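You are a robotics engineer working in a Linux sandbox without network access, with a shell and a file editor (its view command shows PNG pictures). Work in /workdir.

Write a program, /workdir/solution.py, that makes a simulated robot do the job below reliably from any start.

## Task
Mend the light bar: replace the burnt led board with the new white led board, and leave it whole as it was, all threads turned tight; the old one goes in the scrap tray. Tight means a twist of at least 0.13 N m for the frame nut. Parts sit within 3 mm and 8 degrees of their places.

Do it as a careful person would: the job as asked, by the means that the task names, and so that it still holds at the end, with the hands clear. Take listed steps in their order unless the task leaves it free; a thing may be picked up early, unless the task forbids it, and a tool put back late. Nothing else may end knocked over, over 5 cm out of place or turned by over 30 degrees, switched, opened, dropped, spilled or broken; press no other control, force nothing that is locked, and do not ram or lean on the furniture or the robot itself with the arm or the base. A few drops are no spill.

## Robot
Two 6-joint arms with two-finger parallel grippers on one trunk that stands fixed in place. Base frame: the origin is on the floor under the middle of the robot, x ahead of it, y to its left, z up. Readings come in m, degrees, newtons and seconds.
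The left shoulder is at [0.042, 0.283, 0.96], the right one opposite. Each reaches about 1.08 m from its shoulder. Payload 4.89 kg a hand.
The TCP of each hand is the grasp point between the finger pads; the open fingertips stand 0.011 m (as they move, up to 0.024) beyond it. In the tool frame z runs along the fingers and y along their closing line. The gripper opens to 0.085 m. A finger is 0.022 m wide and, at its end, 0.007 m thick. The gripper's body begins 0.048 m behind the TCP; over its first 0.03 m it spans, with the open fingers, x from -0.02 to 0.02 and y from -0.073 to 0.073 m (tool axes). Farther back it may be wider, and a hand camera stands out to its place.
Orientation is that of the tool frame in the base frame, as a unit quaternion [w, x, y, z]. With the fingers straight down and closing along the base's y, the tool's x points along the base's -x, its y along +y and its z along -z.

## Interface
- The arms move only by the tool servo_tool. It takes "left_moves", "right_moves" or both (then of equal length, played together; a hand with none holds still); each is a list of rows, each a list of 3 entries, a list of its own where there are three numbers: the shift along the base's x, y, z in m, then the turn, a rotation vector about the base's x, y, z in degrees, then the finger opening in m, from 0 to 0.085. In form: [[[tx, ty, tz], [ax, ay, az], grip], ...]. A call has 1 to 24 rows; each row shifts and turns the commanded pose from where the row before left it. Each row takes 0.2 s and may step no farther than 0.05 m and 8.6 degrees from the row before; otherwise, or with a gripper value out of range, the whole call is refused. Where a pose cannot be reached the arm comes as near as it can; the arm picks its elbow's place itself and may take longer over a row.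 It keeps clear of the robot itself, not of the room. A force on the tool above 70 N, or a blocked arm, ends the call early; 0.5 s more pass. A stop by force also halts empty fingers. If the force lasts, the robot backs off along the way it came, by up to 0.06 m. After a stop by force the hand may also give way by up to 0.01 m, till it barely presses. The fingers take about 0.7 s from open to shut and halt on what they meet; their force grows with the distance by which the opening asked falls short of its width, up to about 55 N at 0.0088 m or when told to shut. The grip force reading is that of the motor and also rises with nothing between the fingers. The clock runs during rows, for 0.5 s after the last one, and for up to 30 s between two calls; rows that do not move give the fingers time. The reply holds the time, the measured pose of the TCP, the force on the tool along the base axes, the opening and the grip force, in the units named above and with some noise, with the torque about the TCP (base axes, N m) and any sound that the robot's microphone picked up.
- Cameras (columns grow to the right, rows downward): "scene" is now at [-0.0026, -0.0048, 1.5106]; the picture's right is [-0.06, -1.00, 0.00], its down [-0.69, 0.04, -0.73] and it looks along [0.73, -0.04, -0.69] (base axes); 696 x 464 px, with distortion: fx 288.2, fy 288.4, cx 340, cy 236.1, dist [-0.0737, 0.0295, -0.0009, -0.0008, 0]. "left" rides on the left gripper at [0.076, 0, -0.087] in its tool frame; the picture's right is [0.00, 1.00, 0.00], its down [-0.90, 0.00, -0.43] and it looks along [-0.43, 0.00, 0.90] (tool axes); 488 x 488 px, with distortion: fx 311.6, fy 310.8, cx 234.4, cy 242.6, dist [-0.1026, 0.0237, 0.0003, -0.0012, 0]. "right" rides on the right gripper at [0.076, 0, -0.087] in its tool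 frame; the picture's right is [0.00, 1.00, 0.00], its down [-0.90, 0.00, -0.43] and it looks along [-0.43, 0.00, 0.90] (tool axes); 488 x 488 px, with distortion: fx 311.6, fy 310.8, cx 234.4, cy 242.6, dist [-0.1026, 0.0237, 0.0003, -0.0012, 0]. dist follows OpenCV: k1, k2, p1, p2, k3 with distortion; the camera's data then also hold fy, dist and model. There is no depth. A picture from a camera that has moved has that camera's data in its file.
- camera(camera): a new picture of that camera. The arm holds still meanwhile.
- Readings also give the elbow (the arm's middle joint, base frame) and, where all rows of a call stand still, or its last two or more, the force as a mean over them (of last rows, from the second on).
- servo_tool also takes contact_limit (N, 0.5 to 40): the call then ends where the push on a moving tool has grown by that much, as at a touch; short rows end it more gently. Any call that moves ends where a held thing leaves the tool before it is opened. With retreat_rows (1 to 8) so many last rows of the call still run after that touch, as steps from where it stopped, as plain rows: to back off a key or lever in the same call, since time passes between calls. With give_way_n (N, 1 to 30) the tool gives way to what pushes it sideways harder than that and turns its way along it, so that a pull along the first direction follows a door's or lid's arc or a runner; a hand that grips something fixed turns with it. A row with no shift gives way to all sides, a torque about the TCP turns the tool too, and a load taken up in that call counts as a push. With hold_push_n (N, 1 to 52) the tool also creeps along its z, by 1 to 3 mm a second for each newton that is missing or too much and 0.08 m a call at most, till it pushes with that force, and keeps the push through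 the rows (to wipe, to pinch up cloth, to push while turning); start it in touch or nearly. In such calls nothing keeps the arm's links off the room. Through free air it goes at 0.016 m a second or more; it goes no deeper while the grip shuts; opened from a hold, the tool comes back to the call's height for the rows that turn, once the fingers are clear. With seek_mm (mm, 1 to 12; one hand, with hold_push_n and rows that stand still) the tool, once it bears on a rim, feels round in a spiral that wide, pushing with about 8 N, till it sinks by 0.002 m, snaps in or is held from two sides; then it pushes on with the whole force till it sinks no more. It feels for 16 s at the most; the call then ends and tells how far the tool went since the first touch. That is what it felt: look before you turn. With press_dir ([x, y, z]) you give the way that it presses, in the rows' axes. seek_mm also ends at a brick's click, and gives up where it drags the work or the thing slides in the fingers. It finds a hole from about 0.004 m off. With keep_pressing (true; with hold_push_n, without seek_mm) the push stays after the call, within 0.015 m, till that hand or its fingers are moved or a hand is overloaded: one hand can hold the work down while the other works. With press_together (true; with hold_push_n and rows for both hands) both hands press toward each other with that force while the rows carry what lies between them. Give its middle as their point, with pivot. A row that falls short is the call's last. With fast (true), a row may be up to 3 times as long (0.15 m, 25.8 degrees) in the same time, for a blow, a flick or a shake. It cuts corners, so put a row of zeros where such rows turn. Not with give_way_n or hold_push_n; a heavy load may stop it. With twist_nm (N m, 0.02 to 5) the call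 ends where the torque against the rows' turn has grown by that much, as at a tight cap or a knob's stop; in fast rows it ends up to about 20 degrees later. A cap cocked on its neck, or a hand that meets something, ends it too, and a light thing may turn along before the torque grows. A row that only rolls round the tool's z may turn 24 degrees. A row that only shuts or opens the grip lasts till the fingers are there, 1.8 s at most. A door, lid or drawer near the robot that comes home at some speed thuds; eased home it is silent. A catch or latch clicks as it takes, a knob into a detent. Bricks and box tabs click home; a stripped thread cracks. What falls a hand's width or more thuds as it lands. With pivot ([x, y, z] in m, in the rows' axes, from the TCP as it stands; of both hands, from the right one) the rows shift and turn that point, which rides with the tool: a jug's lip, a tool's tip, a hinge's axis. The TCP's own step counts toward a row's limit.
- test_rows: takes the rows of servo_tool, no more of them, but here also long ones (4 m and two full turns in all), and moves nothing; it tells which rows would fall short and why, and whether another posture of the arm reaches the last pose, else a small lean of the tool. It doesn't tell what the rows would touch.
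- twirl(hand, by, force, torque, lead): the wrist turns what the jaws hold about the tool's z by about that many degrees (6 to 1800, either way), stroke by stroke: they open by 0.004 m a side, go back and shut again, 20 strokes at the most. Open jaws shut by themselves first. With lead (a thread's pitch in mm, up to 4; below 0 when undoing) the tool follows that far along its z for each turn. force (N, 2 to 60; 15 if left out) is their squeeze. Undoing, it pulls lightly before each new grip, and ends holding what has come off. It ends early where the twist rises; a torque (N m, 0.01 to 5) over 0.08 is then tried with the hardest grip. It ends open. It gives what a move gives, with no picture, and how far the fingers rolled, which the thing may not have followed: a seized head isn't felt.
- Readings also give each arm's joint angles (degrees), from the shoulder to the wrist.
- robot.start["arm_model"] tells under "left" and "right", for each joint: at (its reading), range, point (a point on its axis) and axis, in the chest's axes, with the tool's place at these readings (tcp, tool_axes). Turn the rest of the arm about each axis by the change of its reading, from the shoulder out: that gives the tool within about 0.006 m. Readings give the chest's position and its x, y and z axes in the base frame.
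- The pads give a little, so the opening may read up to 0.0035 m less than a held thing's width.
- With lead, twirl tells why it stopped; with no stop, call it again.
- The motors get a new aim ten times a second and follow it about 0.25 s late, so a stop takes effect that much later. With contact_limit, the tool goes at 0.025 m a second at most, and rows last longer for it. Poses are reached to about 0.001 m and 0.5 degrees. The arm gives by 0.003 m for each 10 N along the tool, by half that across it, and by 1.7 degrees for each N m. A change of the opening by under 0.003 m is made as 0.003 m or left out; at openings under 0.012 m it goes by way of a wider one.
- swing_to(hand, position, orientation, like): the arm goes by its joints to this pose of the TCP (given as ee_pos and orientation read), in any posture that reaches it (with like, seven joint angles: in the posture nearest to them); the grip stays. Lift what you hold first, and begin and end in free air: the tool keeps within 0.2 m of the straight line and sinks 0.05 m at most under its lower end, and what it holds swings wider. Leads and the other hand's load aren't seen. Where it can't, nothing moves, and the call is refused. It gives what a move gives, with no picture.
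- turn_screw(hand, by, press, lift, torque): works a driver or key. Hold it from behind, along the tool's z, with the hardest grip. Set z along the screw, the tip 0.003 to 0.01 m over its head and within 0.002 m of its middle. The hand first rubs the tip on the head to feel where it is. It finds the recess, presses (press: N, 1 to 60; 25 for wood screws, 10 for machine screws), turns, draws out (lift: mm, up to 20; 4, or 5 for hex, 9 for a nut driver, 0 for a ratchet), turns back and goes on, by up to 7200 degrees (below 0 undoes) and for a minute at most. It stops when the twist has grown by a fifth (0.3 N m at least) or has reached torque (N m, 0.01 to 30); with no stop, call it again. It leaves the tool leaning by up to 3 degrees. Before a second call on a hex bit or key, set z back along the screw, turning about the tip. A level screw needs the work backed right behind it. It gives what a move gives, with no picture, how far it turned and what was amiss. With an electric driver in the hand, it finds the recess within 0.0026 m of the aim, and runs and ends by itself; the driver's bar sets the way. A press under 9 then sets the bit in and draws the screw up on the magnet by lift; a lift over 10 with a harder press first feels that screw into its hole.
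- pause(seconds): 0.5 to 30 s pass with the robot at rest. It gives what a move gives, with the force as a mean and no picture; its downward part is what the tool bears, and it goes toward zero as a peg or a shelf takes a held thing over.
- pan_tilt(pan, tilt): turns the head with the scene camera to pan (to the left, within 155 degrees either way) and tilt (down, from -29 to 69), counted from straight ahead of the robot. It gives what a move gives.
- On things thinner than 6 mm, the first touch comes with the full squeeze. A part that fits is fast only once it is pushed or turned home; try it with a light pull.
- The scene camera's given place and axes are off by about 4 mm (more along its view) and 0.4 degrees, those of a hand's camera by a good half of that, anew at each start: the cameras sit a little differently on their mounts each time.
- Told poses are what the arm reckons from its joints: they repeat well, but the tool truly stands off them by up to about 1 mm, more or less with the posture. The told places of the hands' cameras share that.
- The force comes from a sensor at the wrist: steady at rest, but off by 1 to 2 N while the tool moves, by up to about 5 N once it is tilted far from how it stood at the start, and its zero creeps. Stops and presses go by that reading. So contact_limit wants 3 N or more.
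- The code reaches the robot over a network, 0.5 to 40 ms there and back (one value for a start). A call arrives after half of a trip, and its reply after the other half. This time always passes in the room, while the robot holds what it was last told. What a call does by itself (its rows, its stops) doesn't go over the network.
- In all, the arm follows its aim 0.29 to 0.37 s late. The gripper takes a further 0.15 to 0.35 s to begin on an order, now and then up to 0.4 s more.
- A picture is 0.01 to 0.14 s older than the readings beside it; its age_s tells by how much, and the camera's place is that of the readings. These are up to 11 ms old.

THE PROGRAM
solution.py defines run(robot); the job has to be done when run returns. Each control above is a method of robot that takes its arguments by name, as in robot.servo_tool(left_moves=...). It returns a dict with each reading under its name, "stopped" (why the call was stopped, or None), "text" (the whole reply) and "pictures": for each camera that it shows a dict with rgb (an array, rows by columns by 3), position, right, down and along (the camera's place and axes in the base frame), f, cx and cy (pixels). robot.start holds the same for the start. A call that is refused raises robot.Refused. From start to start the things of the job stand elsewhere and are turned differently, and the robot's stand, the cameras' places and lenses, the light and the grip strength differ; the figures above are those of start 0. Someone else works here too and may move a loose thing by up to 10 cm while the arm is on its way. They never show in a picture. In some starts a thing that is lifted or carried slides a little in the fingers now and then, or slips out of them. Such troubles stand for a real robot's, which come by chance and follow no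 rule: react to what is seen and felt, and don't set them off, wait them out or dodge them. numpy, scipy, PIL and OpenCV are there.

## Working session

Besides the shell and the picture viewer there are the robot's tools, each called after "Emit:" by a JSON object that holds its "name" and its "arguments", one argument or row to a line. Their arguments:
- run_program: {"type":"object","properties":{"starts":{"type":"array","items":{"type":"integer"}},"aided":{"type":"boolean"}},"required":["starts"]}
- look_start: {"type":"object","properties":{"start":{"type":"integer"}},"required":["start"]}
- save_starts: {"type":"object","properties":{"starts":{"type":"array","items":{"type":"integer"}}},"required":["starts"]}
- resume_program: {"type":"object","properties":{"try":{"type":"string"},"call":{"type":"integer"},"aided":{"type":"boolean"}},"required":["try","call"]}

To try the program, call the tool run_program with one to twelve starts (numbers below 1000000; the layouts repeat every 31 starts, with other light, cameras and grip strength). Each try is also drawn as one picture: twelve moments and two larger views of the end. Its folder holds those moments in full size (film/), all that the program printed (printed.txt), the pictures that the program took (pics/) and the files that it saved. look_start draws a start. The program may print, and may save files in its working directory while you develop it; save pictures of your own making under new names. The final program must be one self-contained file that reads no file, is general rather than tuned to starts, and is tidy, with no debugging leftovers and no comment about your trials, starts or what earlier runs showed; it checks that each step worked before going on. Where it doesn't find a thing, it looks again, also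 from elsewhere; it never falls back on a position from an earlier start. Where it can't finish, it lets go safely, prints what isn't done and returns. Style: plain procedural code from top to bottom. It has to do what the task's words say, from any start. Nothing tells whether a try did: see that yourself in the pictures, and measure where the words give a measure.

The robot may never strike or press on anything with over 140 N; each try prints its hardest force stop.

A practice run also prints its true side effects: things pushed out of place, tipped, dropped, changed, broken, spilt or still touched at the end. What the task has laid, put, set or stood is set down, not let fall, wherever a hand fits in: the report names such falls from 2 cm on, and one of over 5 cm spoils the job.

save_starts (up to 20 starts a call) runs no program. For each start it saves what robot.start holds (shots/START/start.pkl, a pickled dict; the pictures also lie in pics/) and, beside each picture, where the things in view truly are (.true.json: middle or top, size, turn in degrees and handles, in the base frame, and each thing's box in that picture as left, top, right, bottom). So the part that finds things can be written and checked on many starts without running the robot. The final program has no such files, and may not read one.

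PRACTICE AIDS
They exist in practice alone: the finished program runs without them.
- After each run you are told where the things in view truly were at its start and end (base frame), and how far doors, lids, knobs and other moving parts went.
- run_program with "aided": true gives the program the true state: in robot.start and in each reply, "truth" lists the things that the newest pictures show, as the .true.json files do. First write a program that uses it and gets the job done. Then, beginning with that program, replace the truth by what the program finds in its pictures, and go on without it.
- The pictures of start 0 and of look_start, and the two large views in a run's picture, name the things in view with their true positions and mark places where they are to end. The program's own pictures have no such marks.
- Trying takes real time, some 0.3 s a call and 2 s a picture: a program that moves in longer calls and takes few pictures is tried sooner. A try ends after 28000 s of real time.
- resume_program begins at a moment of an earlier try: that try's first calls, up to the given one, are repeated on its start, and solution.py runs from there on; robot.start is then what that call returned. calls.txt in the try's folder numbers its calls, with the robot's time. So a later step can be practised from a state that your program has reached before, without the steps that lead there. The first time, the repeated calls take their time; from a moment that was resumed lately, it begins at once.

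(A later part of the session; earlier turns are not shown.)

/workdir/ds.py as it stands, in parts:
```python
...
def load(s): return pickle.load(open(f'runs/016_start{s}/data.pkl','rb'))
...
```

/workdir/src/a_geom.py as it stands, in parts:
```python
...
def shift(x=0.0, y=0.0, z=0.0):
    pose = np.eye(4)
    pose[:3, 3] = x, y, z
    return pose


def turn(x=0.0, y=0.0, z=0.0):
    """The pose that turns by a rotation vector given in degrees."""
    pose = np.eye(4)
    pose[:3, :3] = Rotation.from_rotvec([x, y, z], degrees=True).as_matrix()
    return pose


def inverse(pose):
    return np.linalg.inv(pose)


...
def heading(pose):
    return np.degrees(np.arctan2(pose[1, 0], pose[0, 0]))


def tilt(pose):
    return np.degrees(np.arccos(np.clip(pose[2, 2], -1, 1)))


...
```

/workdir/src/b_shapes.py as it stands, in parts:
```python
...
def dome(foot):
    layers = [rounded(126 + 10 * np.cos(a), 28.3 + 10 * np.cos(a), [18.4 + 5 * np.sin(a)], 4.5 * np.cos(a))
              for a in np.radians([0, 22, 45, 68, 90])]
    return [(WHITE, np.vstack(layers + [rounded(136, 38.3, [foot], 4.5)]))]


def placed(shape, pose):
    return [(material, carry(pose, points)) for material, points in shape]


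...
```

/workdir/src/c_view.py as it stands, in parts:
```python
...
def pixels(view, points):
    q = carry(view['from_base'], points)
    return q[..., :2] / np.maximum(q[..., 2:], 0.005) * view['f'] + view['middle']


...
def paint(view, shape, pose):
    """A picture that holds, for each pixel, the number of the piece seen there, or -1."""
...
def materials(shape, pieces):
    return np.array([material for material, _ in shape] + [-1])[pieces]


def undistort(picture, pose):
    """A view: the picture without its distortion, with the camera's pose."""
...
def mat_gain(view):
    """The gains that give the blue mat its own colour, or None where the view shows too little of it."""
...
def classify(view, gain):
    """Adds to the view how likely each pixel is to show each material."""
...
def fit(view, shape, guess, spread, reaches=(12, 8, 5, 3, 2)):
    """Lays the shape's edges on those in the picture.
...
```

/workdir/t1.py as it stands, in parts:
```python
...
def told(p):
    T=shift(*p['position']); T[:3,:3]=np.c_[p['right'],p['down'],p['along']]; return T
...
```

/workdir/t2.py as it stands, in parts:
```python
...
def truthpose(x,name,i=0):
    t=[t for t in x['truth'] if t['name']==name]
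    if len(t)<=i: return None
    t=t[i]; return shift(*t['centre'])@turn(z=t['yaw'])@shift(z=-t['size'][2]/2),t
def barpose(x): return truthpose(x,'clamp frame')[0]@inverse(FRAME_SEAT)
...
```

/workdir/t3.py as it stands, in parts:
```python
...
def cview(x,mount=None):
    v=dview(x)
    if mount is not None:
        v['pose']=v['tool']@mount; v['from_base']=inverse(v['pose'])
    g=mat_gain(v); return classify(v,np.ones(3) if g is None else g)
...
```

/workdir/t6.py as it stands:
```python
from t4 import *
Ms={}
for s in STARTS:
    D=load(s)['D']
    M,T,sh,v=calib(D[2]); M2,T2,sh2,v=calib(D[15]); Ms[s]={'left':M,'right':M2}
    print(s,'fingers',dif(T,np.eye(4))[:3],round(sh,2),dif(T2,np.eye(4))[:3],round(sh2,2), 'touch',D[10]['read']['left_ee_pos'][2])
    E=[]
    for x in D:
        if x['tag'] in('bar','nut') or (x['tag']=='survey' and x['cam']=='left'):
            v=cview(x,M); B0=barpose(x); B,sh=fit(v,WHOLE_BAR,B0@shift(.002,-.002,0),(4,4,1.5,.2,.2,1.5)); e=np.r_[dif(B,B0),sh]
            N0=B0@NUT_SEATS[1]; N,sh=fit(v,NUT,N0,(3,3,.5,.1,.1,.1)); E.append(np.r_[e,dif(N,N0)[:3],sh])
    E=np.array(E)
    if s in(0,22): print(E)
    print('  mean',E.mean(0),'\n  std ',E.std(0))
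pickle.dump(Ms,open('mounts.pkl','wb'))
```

```bash
cd /workdir
cat >> src/c_view.py <<'E'
def agreement(view, shape, pose):
    """How well the inside of the shape shows its materials: the mean over them, from 0 to 1."""
    labels = materials(shape, paint(view, shape, pose))
    shares = []
    for material in set(material for material, _ in shape) - {UNSURE, HOLE}:
        area = cv2.erode(np.uint8((labels == material) & ~view['hidden']), np.ones((3, 3))) > 0
        if area.sum() > 8:
            shares.append(view['likely'][material][area].mean())
    return np.mean(shares) if shares else 0.0


def candidates(view, shape, height, region, headings, count=3):
    """The level poses in the region (x0, x1, y0, y1) at which the view looks most like the shape."""
    cell, half = 0.002, 75
    x, y = np.meshgrid(np.arange(*region[:2], cell), np.arange(region[3], region[2], -cell))
    level = height + np.mean(np.vstack([points for _, points in shape])[:, 2])
    uv = np.float32(pixels(view, np.dstack([x, y, np.full_like(x, level)])))
    shown = cv2.remap(np.float32(~view['hidden']), uv, None, cv2.INTER_NEAREST)
    if not shown.any():
        return []
    likely = [cv2.remap(layer, uv, None, cv2.INTER_LINEAR) * shown for layer in view['likely']]

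    # The templates are painted by a camera in the same place that looks straight down.
    eye, middle = view['pose'][:3, 3], np.array([x[shown > 0].mean(), y[shown > 0].mean()])
    plan = dict(rgb=np.zeros((2 * half + 1,) * 2), from_base=inverse(shift(*eye) @ turn(180)),
                f=(eye[2] - level) / cell, middle=half + (eye[:2] - middle) * [1, -1] / cell)

    def mean_under(layer, area):
        kernel = np.float32(area) / area.sum()
        return (cv2.filter2D(likely[layer], -1, kernel, borderType=cv2.BORDER_CONSTANT)
                / np.maximum(cv2.filter2D(shown, -1, kernel, borderType=cv2.BORDER_CONSTANT), 0.7))

    scores = []
    for angle in headings:
        labels = materials(shape, paint(plan, shape, shift(*middle, height) @ turn(z=angle)))
        seen = [m for m in range(HOLE) if (labels == m).any()]
        around = ndimage.binary_dilation(labels >= 0, iterations=5) & ~ndimage.binary_dilation(labels >= 0)
        scores.append(np.mean([mean_under(m, labels == m) for m in seen], axis=0)
                      - 0.5 * mean_under(shape[0][0], around))
    best, angles = np.max(scores, axis=0), np.array(headings)[np.argmax(scores, axis=0)]
    found = []
    while len(found) < count and best.max() > 0.15:
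        at = np.unravel_index(np.argmax(best), best.shape)
        found.append(shift(x[at], y[at], height) @ turn(z=angles[at]))
        best[np.hypot(x - x[at], y - y[at]) < 0.02] = 0
    return found


E
cat > t7.py <<'E'
from t3 import *
Ms=pickle.load(open('mounts.pkl','rb'))
APRON=[(MAT,box((-130,130),(-50,120),[0]))]
def scene_bar(pic):
    v=undistort(pic,told(pic)); g=mat_gain(v); classify(v,g)
    shape=BODY+placed(FRAME_RING, FRAME_SEAT) + placed(dome(13), DIFFUSER_SEAT)+placed(NUT, NUT_SEATS[0]) + placed(NUT, NUT_SEATS[1])
    return candidates(v,APRON+shape,0.76,(0.55,1.1,-0.35,0.45),[82,90,98]),g,v
if __name__=='__main__':
  for s in STARTS:
    D=load(s)['D']; t=time.time(); C,g,v=scene_bar(D[0]['pic']); B=barpose(D[0])
    print(s,g,[((c[:2,3]-B[:2,3])*1000).round() for c in C],round(time.time()-t,2))
    for x in D[14:]:
        v=cview(x,Ms[s]['right']); W,wt=truthpose(x,'white led board'); reg=(B[0,3]-.22,B[0,3]+.07,B[1,3]-.5,B[1,3]+.1); t=time.time()
        out=[]
        for c in candidates(v,NEW_BOARD,0.764,reg,range(0,180,8)):
            T,sh=fit(v,NEW_BOARD,c,(6,6,8,10,6,5)); out.append((sh,agreement(v,NEW_BOARD,T),T))
        out.sort(key=lambda o:-o[0]); T=out[0][2] if out else np.eye(4)
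        line=f"   {x['tag']:8s} board {((T@shift(z=.0065))[:3,3]-wt['centre'])*1000} {(heading(T)-wt['yaw']+90)%180-90:.1f} tilt {tilt(T):.1f}/{wt['tilt']} {[(round(float(o[0]),2),round(float(o[1]),2)) for o in out]} {time.time()-t:.1f}s"
        Tr=truthpose(x,'scrap tray'); out=[]
        for c in candidates(v,TRAY,0.76,reg,range(0,180,10),1):
            T,sh=fit(v,TRAY,c,(8,8,1,.3,.3,6)); line+=f" tray {(T[:2,3]-Tr[0][:2,3])*1000} {(heading(T)-Tr[1]['yaw']+90)%180-90:.1f} {sh:.2f} {agreement(v,TRAY,T):.2f}"
        print(line)
E
python3 t7.py; python3 - <<'E'
import json,numpy as np
R=[]
for s in range(31):
    T={}
    for c in ['scene','left','right']:
        for t in json.load(open(f'/workdir/shots/{s}/pics/000_{c}.true.json'))['things']: T[t['name']]=t
    if 'light bar leaflet' in T: R.append(tuple(np.round(np.array(T['light bar leaflet']['centre'])-T['clamp frame']['centre'],3)))
print(set(R),len(R))
E
```

```text
0 [1.15 1.04 1.03] [array([ 4., -0.]), array([  4., -20.]), array([-16.,  -2.])] 0.51
   survey   board [-1.26 -0.1  -0.74] 0.0 tilt 0.2/0 [(0.8, 0.73), (0.08, 0.36), (0.08, 0.36)] 1.1s tray [-0.99  0.05] -0.2 0.82 0.93
   fingers  board [-0.33 -0.18 -0.65] -0.0 tilt 0.4/0 [(0.97, 0.9), (0.09, 0.38), (0.08, 0.38)] 1.3s tray [ 1.79 -0.71] -0.0 0.65 0.92
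   board    board [ 0.   -0.13 -0.85] 0.0 tilt 0.8/0 [(0.97, 0.9), (0.1, 0.38), (0.08, 0.37)] 1.2s tray [-29.51  -5.1 ] -89.9 0.05 0.41
   board    board [-0.13  0.17 -0.61] 0.1 tilt 0.6/0 [(0.98, 0.96), (0.09, 0.33), (0.01, 0.4)] 1.1s tray [ 2.48 67.  ] -1.5 0.49 0.79
   board    board [-0.09 -0.55 -0.84] 0.0 tilt 0.5/0 [(0.99, 0.95), (0.09, 0.35), (0.07, 0.36)] 1.2s tray [13.97 -9.52] -49.6 0.06 0.73
   board    board [ 0.11 -0.37 -0.94] -0.1 tilt 0.9/0 [(0.97, 0.9), (0.12, 0.4), (0.04, 0.4)] 1.1s tray [ 1.71 -0.52] -0.6 0.77 0.78
   tray     board [-0.39 -0.07 -0.43] 0.0 tilt 0.6/0 [(0.99, 0.94), (0.08, 0.35), (0.07, 0.36)] 1.0s tray [1.48 0.03] 0.0 0.55 0.91
1 [0.76 0.83 0.87] [array([-4., -0.]), array([ 172., -152.]), array([ 178., -190.])] 0.36
   survey   board [-0.5  -1.4  -0.57] 0.4 tilt 4.3/4 [(0.79, 0.8), (0.1, 0.36), (0.1, 0.36)] 1.1s tray [-0.84 -1.57] 0.1 0.69 0.93
   fingers  board [-0.6  -0.2  -1.47] 0.5 tilt 4.0/4 [(0.94, 0.92), (0.08, 0.38), (0.0, 0.35)] 1.1s tray [ 1.23 -1.37] 0.0 0.66 0.93
   board    board [-0.17 -0.12 -1.28] 0.4 tilt 4.2/4 [(0.95, 0.92), (0.0, 0.34), (0.0, 0.32)] 1.2s tray [-32.4   44.11] -71.8 0.06 0.31
   board    board [-0.45 -0.05 -1.07] 0.4 tilt 3.8/4 [(0.94, 0.89), (0.0, 0.42), (0.0, 0.42)] 1.2s tray [-10.87   5.58] -10.3 0.14 0.64
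   board    board [ 0.16  0.07 -1.38] 0.4 tilt 4.5/4 [(0.97, 0.95), (0.11, 0.34), (0.02, 0.38)] 1.1s tray [-11.53  46.59] -39.9 0.04 0.52
   board    board [ 0.3  -0.1  -1.56] 0.2 tilt 4.6/4 [(0.95, 0.91), (0.06, 0.43), (0.03, 0.36)] 1.1s tray [ 1.77 -0.76] 0.2 0.81 0.82
   tray     board [ 0.11  0.21 -1.25] 0.2 tilt 4.3/4 [(0.92, 0.92), (0.08, 0.35), (0.07, 0.36)] 1.2s tray [ 1.88 -0.42] -0.1 0.55 0.92
5 [0.82 0.94 1.04] [array([-212., -450.]), array([-216., -414.]), array([-216., -388.])] 0.42
   survey   board [-0.82 -0.24  0.  ] -0.1 tilt 6.7/7 [(0.96, 0.88), (0.1, 0.36), (0.09, 0.36)] 1.2s tray [-0.55 -0.53] -0.0 0.87 0.93
   fingers  board [-0.01 -0.36 -0.25] -0.2 tilt 6.6/7 [(1.0, 0.95), (0.09, 0.37), (0.09, 0.37)] 1.2s tray [ 1.81 -1.06] 0.1 0.79 0.93
   board    board [-0.07 -0.07 -0.05] -0.0 tilt 6.8/7 [(0.99, 0.95), (0.0, 0.34), (0.0, 0.33)] 1.2s tray [-48.97 -60.47] -79.7 0.10 0.32
   board    board [ 0.1   0.26 -0.23] -0.2 tilt 6.9/7 [(1.0, 0.98), (0.02, 0.41), (0.01, 0.38)] 1.2s tray [-13.92 -10.97] 17.6 0.06 0.61
   board    board [ 0.16 -0.1  -0.31] 0.0 tilt 6.8/7 [(1.0, 0.96), (0.04, 0.33), (0.04, 0.26)] 1.1s tray [-10.08  -0.24] 9.5 0.14 0.71
   board    board [ 0.19 -0.3  -0.31] -0.1 tilt 6.8/7 [(0.99, 0.94), (0.19, 0.54), (0.08, 0.51)] 1.2s tray [ 1.13 -0.33] 0.2 0.74 0.85
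   tray     board [-0.22 -0.33 -0.15] -0.1 tilt 6.6/7 [(0.99, 0.96), (0.09, 0.36), (0.01, 0.37)] 1.2s tray [ 1.42 -0.47] 0.2 0.57 0.91
14 [0.75 0.85 0.94] [array([-202., -370.]), array([-216., -126.]), array([-216., -216.])] 0.43
   survey   board [ 0.43 -1.28  0.33] -0.4 tilt 15.3/17 [(0.98, 0.91), (0.11, 0.44), (0.1, 0.44)] 1.1s tray [ 0.24 -1.34] -0.3 0.78 0.93
   fingers  board [ 0.67 -1.19  0.26] -0.4 tilt 15.6/17 [(0.97, 0.96), (0.1, 0.44), (0.09, 0.44)] 1.2s tray [ 2.48 -1.5 ] -0.2 1.00 0.93
   board    board [ 0.86 -1.46  0.21] -0.3 tilt 15.8/17 [(0.99, 0.95), (0.06, 0.4), (0.04, 0.37)] 1.2s tray [-56.81  44.99] 89.4 0.16 0.42
   board    board [ 0.59 -1.52  0.31] -0.4 tilt 16.1/17 [(0.99, 0.98), (0.06, 0.45), (0.04, 0.44)] 1.2s tray [-5.23 56.37] 60.1 0.06 0.38
   board    board [ 0.83 -1.17  0.13] -0.3 tilt 15.9/17 [(0.99, 0.98), (0.08, 0.46), (0.05, 0.45)] 1.2s tray [-11.39  36.49] -40.1 0.01 0.45
   board    board [ 0.98 -1.13  0.09] -0.2 tilt 15.3/17 [(0.96, 0.9), (0.07, 0.37), (0.07, 0.39)] 1.2s tray [ 4.67 -2.75] 0.2 0.98 0.91
   tray     board [119.64 -12.55  -0.69] 7.8 tilt 1.4/17 [(0.08, 0.36), (0.08, 0.36), (0.01, 0.37)] 1.2s tray [ 2.02 -1.47] -0.0 0.56 0.92
21 [1.14 0.98 0.98] [array([-4., -4.]), array([ -4., -24.]), array([-24.,  -6.])] 0.39
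   survey   board [ 0.61 -0.48 -0.35] -0.4 tilt 15.1/17 [(0.96, 0.92), (0.08, 0.43), (0.03, 0.42)] 1.1s tray [ 0.17 -0.66] -0.1 0.83 0.93
   fingers  board [ 0.3  -0.61 -1.01] -0.3 tilt 16.1/17 [(0.99, 0.97), (0.02, 0.49), (0.02, 0.44)] 1.2s tray [ 1.58 -1.55] 0.1 0.67 0.90
   board    board [ 0.4  -0.37 -1.15] -0.3 tilt 16.0/17 [(0.99, 0.96), (0.1, 0.38), (0.03, 0.4)] 1.2s tray [  2. -15.] 90.0 0.00 0.60
   board    board [-0.17 -0.32 -0.91] -0.4 tilt 15.7/17 [(0.98, 0.98), (0.09, 0.34), (0.06, 0.42)] 1.3s tray [-8.97  3.78] 51.7 0.05 0.57
   board    board [ 0.73  0.09 -1.14] -0.4 tilt 16.1/17 [(0.99, 0.96), (0.09, 0.44), (0.02, 0.41)] 1.4s tray [-29.73 -61.62] -41.2 0.02 0.40
   board    board [ 0.78 -0.52 -0.83] -0.4 tilt 15.2/17 [(0.93, 0.87), (0.06, 0.38), (0.05, 0.36)] 1.3s tray [ 2.51 14.97] -0.4 0.69 0.71
   tray     board [ 0.65 -0.31 -1.3 ] -0.5 tilt 16.8/17 [(0.97, 0.96), (0.09, 0.35), (0.08, 0.35)] 1.2s tray [ 2.03 -0.87] -0.0 0.56 0.90
27 [1.13 1.13 1.15] [array([-4., -4.]), array([-2., 16.]), array([16., -2.])] 0.45
   survey   board [-0.65 -0.42 -0.93] -0.2 tilt 1.2/0 [(0.72, 0.73), (0.08, 0.36), (0.04, 0.44)] 1.1s tray [-0.04 -0.85] 0.0 0.86 0.92
   fingers  board [-0.26 -0.32 -0.74] -0.3 tilt 0.7/0 [(0.94, 0.89), (0.09, 0.34), (0.05, 0.35)] 1.2s tray [ 1.51 -1.42] 0.3 0.77 0.90
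   board    board [ 0.06 -0.52 -1.04] -0.2 tilt 0.4/0 [(0.94, 0.91), (0.06, 0.41), (0.03, 0.39)] 1.2s tray [ 1.78 13.9 ] -1.4 0.50 0.81
   board    board [ 0.04 -0.33 -0.79] -0.3 tilt 0.5/0 [(0.98, 0.96), (0.01, 0.39), (0.0, 0.37)] 1.2s tray [ 6.02 34.51] 8.9 0.10 0.82
   board    board [ 0.14 -0.5  -0.96] -0.1 tilt 0.3/0 [(0.96, 0.95), (0.05, 0.53), (0.05, 0.57)] 1.2s tray [2.36 0.1 ] 0.1 0.73 0.94
   board    board [ 0.52 -0.23 -0.93] -0.1 tilt 0.9/0 [(0.93, 0.92), (0.04, 0.42), (0.03, 0.39)] 1.2s tray [ 3.24 -0.76] 0.3 0.70 0.81
   tray     board [ 0.03 -0.07 -0.59] -0.3 tilt 0.4/0 [(0.96, 0.94), (0.04, 0.47), (0.03, 0.39)] 1.3s tray [ 0.72 -0.44] 0.4 0.72 0.89
28 [1.22 1.12 1.09] [array([ 0., -2.]), array([ 2., 18.]), array([  0., -22.])] 0.43
   survey   board [-0.5  -0.52 -0.5 ] -0.7 tilt 6.7/7 [(0.98, 0.96), (0.11, 0.36), (0.09, 0.36)] 1.2s tray [ 0.27 -1.32] -0.3 0.88 0.95
   fingers  board [ 0.   -0.47 -0.79] -0.6 tilt 6.7/7 [(1.0, 0.98), (0.09, 0.38), (0.08, 0.38)] 1.2s tray [ 1.97 -1.78] -0.3 1.00 0.93
   board    board [ 0.5  -0.42 -0.41] -0.7 tilt 6.6/7 [(0.98, 0.97), (0.01, 0.33), (0.0, 0.33)] 1.2s tray [-29.22 -66.35] -88.4 0.10 0.51
   board    board [ 0.43 -0.65 -0.61] -0.7 tilt 6.6/7 [(1.0, 0.98), (0.1, 0.38), (0.01, 0.38)] 1.1s tray [ -1.28 -37.01] 50.2 0.02 0.60
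   board    board [ 0.41 -0.37 -0.47] -0.6 tilt 6.7/7 [(1.0, 0.97), (0.02, 0.33), (0.01, 0.33)] 1.1s tray [ 2.28 -0.42] -0.2 0.83 0.95
   board    board [ 0.83 -0.31 -0.19] -0.8 tilt 6.5/7 [(0.97, 0.96), (0.18, 0.47), (0.07, 0.46)] 1.2s tray [ 2.99 -0.1 ] -0.4 0.86 0.89
   tray     board [ 0.   -0.44 -0.65] -0.7 tilt 6.7/7 [(0.99, 0.98), (0.09, 0.35), (0.09, 0.35)] 1.2s tray [ 2.22 -1.33] -0.4 0.59 0.91
22 [0.73 0.8  0.89] [] 0.45
   survey   board [0.26 0.57 1.77] -0.4 tilt 13.8/17 [(0.92, 0.79), (0.11, 0.42), (0.09, 0.45)] 1.2s tray [0.94 0.56] -0.1 0.86 0.94
   fingers  board [0.35 0.15 0.51] -0.4 tilt 15.4/17 [(0.97, 0.91), (0.08, 0.39), (0.08, 0.47)] 1.2s tray [ 2.91 -0.1 ] -0.1 0.64 0.92
   board    board [-0.03 -0.14  0.22] -0.4 tilt 16.6/17 [(0.94, 0.89), (0.06, 0.36), (0.02, 0.37)] 1.2s tray [-60.05 -47.02] 88.4 0.28 0.38
   board    board [-0.22 -0.37  0.63] -0.2 tilt 16.2/17 [(0.95, 0.95), (0.09, 0.39), (0.04, 0.36)] 1.1s tray [-11.62 -28.54] 50.0 0.02 0.49
   board    board [-0.1   0.11  0.23] -0.6 tilt 16.3/17 [(0.96, 0.94), (0.1, 0.42), (0.01, 0.34)] 1.3s tray [2.34 1.41] 0.0 0.99 0.96
   board    board [ 0.39 -0.    0.25] -0.3 tilt 16.0/17 [(0.89, 0.82), (0.09, 0.35), (0.06, 0.37)] 1.1s tray [4.34 1.68] -0.2 0.92 0.88
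   tray     board [116.92  27.05   1.56] 0.6 tilt 0.9/17 [(0.09, 0.36), (0.05, 0.36), (0.01, 0.37)] 1.2s tray [2.58 0.21] 0.0 0.55 0.93
{(np.float64(0.156), np.float64(0.0), np.float64(0.095))} 4
```

```bash
cd /workdir && for r in 014 015; do sed -n '/^def run/,$p' runs/${r}_start13/solution.py; done; cut -c1-230 runs/015_start13/printed.txt | tail -32; cut -c1-200 runs/014_start13/printed.txt | tail -22; tail -5 runs/015_start13/calls.txt
```

```text
def run(robot):
    init(robot)
    h='left'
    H=np.array([0.92,0.054,0.8135]); th=10; psi0=-15
    go(h,*at(H,psi0-45,th),step=0.002); brief(h)
    grip(h,0.015)
    go(h,*at(H+[0,0,0.008],psi0-45,th),step=0.002); brief(h,'lift'); tr(snap(h),near=H); tr(snap(h),('housing',))
    for off in ([0.002,0],[0,0.0015],[0.001,0.0005]):
        o=np.array(off+[0])
        go(h,*at(H+o+[0,0,0.005],psi0-45,th),step=0.002)
        go(h,*at(H+o+[0,0,-0.004],psi0-45,th),step=0.001,contact_limit=3); brief(h,'down %s'%off); tr(snap(h),near=H)
    H=H+o
    H[2]=S[h][0][2]+S[h][1].apply([0,0,0.0204])[2]
    n=11
    go(h,*at(H+[0,0,0.002],psi0-45,th),step=0.002)
    follow(h,[at(H+[0,0,0.002],psi0+45-90*(n-i-1)/n,th) for i in range(n)])
    go(h,*at(H+[0,0,-0.004],psi0+45,th),step=0.001,contact_limit=3); brief(h,'down')
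    for k in range(26):
        grip(h,0.015)
        r=follow(h,[at(H+[0,0,-0.0002*(i+1)/n],psi0+45-90*(i+1)/n,th) for i in range(n)],twist_nm=0.08); brief(h,'turned %d'%(k+1))
        H=H+[0,0,-0.0002]
        if r['stopped']: break
        grip(h,0.029)
        follow(h,[at(H,psi0-45+90*(i+1)/n,th) for i in range(n)])
        if k<2 or k%6==0: tr(snap(h),('nut',),H)
    print(r['text']); tr(snap(h),('nut',),H)
def run(robot):
    init(robot)
    h='left'; th=10
    p,R=S[h]; H=p+R.apply([0,0,0.0204])
    def turn(a,**kw):
        p,R=S[h]; n=int(np.ceil(abs(a)/1.0))
        P=[]
        for i in range(n):
            Q=Rot.from_euler('z',a*(i+1)/n,degrees=True); P.append((H+Q.apply(p-H),Q*R))
        return follow(h,P,**kw)
    grip(h,0.029); turn(24); turn(20); grip(h,0.029,3); brief(h,'open')
    grip(h,0.0); grip(h,0,3); brief(h,'shut')
    for k in range(16):
        turn(-3); brief(h,'turn %d'%(3*k+3)); 
        if k%3==2: tr(snap(h),('nut',),H)
        if S['r']['left_wrist_torque'][2]**2>0.45**2: break
    print([l for l in S['r']['text'].split('\n') if 'sound' in l])
open t 460.4 p [0.918, 0.0543, 0.8302] err [ 0.4  0.1 -0.2] [-0.1 -0.  -0.1] F [0.2, -1.0, -1.1] T [0.17, 0.0, 0.01] op 0.0291 gf 0.1 el 26.9 
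shut t 463.1 p [0.918, 0.0542, 0.8303] err [ 0.4  0.  -0.1] [-0.2 -0.1 -0.1] F [-0.6, -0.4, -1.0] T [0.01, -0.12, -0.03] op 0.0204 gf 49.2 el 27.1 
turn 3 t 464.3 p [0.9181, 0.0544, 0.8303] err [ 0.5  0.  -0.1] [-0.2 -0.  -0.1] F [-0.5, -1.0, -1.3] T [0.15, -0.09, 0.02] op 0.0204 gf 49.8 el 27.7 
turn 6 t 465.5 p [0.9172, 0.0544, 0.8303] err [-0.4 -0.2 -0.1] [ 0.  -0.   0.3] F [0.4, -1.5, -0.5] T [0.2, 0.02, 0.13] op 0.0199 gf 49.5 el 28.6 
turn 9 t 466.7 p [0.9172, 0.0545, 0.8303] err [-0.4 -0.3 -0.1] [0.1 0.  0.3] F [0.7, -2.1, -0.9] T [0.28, 0.03, 0.1] op 0.0199 gf 49.9 el 29.2 
     frame nut [0.92, 0.055, 0.803] 110.0 0 [0.793, 0.814]
turn 12 t 468.0 p [0.9172, 0.0546, 0.8303] err [-0.4 -0.4 -0.1] [ 0.1 -0.   0.4] F [0.1, -0.8, -0.9] T [0.05, 0.06, 0.16] op 0.0199 gf 49.5 el 29.6 
turn 15 t 469.2 p [0.9171, 0.0547, 0.8303] err [-0.5 -0.5 -0.1] [ 0.1 -0.   0.4] F [0.7, -0.6, -0.7] T [0.09, -0.03, 0.17] op 0.0199 gf 49.5 el 30.0 
turn 18 t 470.4 p [0.917, 0.0549, 0.8303] err [-0.6 -0.5 -0.1] [0.2 0.1 0.3] F [0.2, -1.1, -0.7] T [0.2, -0.04, 0.16] op 0.0199 gf 50.0 el 30.3 
     frame nut [0.92, 0.055, 0.803] 102.0 0 [0.793, 0.814]
turn 21 t 471.6 p [0.9171, 0.055, 0.8302] err [-0.5 -0.6 -0.2] [0.3 0.2 0.7] F [-0.4, -0.7, -0.8] T [0.11, -0.06, 0.17] op 0.0199 gf 49.7 el 30.4 
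turn 24 t 472.9 p [0.9171, 0.0551, 0.8302] err [-0.5 -0.7 -0.2] [0.2 0.1 0.6] F [0.1, -1.1, -0.6] T [0.29, 0.01, 0.17] op 0.0199 gf 49.2 el 30.7 
turn 27 t 474.1 p [0.9173, 0.0552, 0.8303] err [-0.4 -0.8 -0.1] [ 0.3 -0.   0.3] F [-2.9, -0.2, -1.1] T [0.09, 0.04, 0.24] op 0.0199 gf 50.2 el 31.1 
     frame nut [0.92, 0.055, 0.803] 95.0 0 [0.793, 0.814]
turn 30 t 475.3 p [0.9171, 0.0554, 0.8302] err [-0.7 -0.8 -0.2] [ 0.3 -0.1  0.4] F [-0.3, -3.6, -0.9] T [0.19, 0.0, 0.25] op 0.0199 gf 49.9 el 31.5 
turn 33 t 476.5 p [0.9172, 0.0557, 0.8302] err [-0.7 -0.7 -0.2] [0.2 0.  0.7] F [0.3, -4.6, -0.6] T [0.06, -0.04, 0.22] op 0.0199 gf 49.8 el 31.4 
turn 36 t 477.7 p [0.9174, 0.0558, 0.8303] err [-0.6 -0.8 -0.1] [-0.1  0.2  0.5] F [-0.2, -4.2, -0.8] T [0.11, -0.03, 0.31] op 0.0199 gf 50.1 el 31.2 
     frame nut [0.92, 0.055, 0.804] 87.0 0 [0.793, 0.814]
turn 39 t 479.0 p [0.9176, 0.0559, 0.8303] err [-0.5 -0.9 -0.1] [-0.1  0.3  0.6] F [-3.3, -3.5, -0.9] T [-0.13, 0.13, 0.28] op 0.0199 gf 49.6 el 31.1 
turn 42 t 480.2 p [0.9176, 0.0561, 0.8303] err [-0.6 -0.9 -0.1] [-0.2  0.1  0.9] F [-0.4, -4.9, -0.5] T [0.07, 0.02, 0.32] op 0.0199 gf 49.9 el 31.3 
turn 45 t 481.4 p [0.9179, 0.0561, 0.8303] err [-0.4 -1.  -0.1] [-0.3  0.3  0.9] F [-1.9, -4.0, -0.9] T [-0.04, 0.1, 0.31] op 0.0199 gf 49.6 el 30.7 
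     frame nut [0.92, 0.055, 0.804] 79.0 0 [0.793, 0.814]
turn 48 t 482.6 p [0.9177, 0.0561, 0.8303] err [-0.7 -1.1 -0.1] [-0.3  0.1  0.9] F [-3.0, -3.7, -0.4] T [0.08, 0.03, 0.43] op 0.0204 gf 49.8 el 30.7 
[]
left_ee_pos: [0.9183, 0.0566, 0.8306]
left_orientation: [0.083, 0.268, 0.959, -0.026]
left_wrist_force: [0.0, -1.2, -0.5]
left_wrist_torque: [0.02, 0.06, -0.12]
left_opening: 0.0199
left_finger_force: 21.9
left_joint angles: [13.8, 68.3, 0.0, 31.1, 108.9, 86.7, -17.2]
left_elbow: [0.4419, 0.3192, 1.1169]
right_ee_pos: [0.5501, -0.4004, 1.0503]
right_orientation: [0.0, 0.001, 1.0, 0.0]
right_wrist_force: [-0.6, 1.2, 0.0]
right_wrist_torque: [-0.19, -0.1, 0.0]
right_opening: 0.0851
right_finger_force: 0.0
right_joint angles: [-13.6, -1.3, 0.0, 104.9, 103.7, 90.0, -13.5]
right_elbow: [0.053, -0.4109, 1.385]
left joints allow a turn about the tool's z of: [150.0, -190.0]
chest position: [0.0, 0.0003, 0.9601]
chest axes: [[1.0, 0.0001, 0.0], [-0.0001, 1.0, 0.0], [0.0, 0.0, 1.0]]
head pan, tilt: [-0.8, 40.1]
stopped in row 9 (left hand): the torque grew by the amount asked; the commanded pose is now the measured one
     frame nut [0.921, 0.055, 0.803] 113.0 0 [0.793, 0.814]
263 479.0 s servo_tool
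264 480.2 s servo_tool
265 481.4 s servo_tool
266 481.4 s camera
267 482.6 s servo_tool
```

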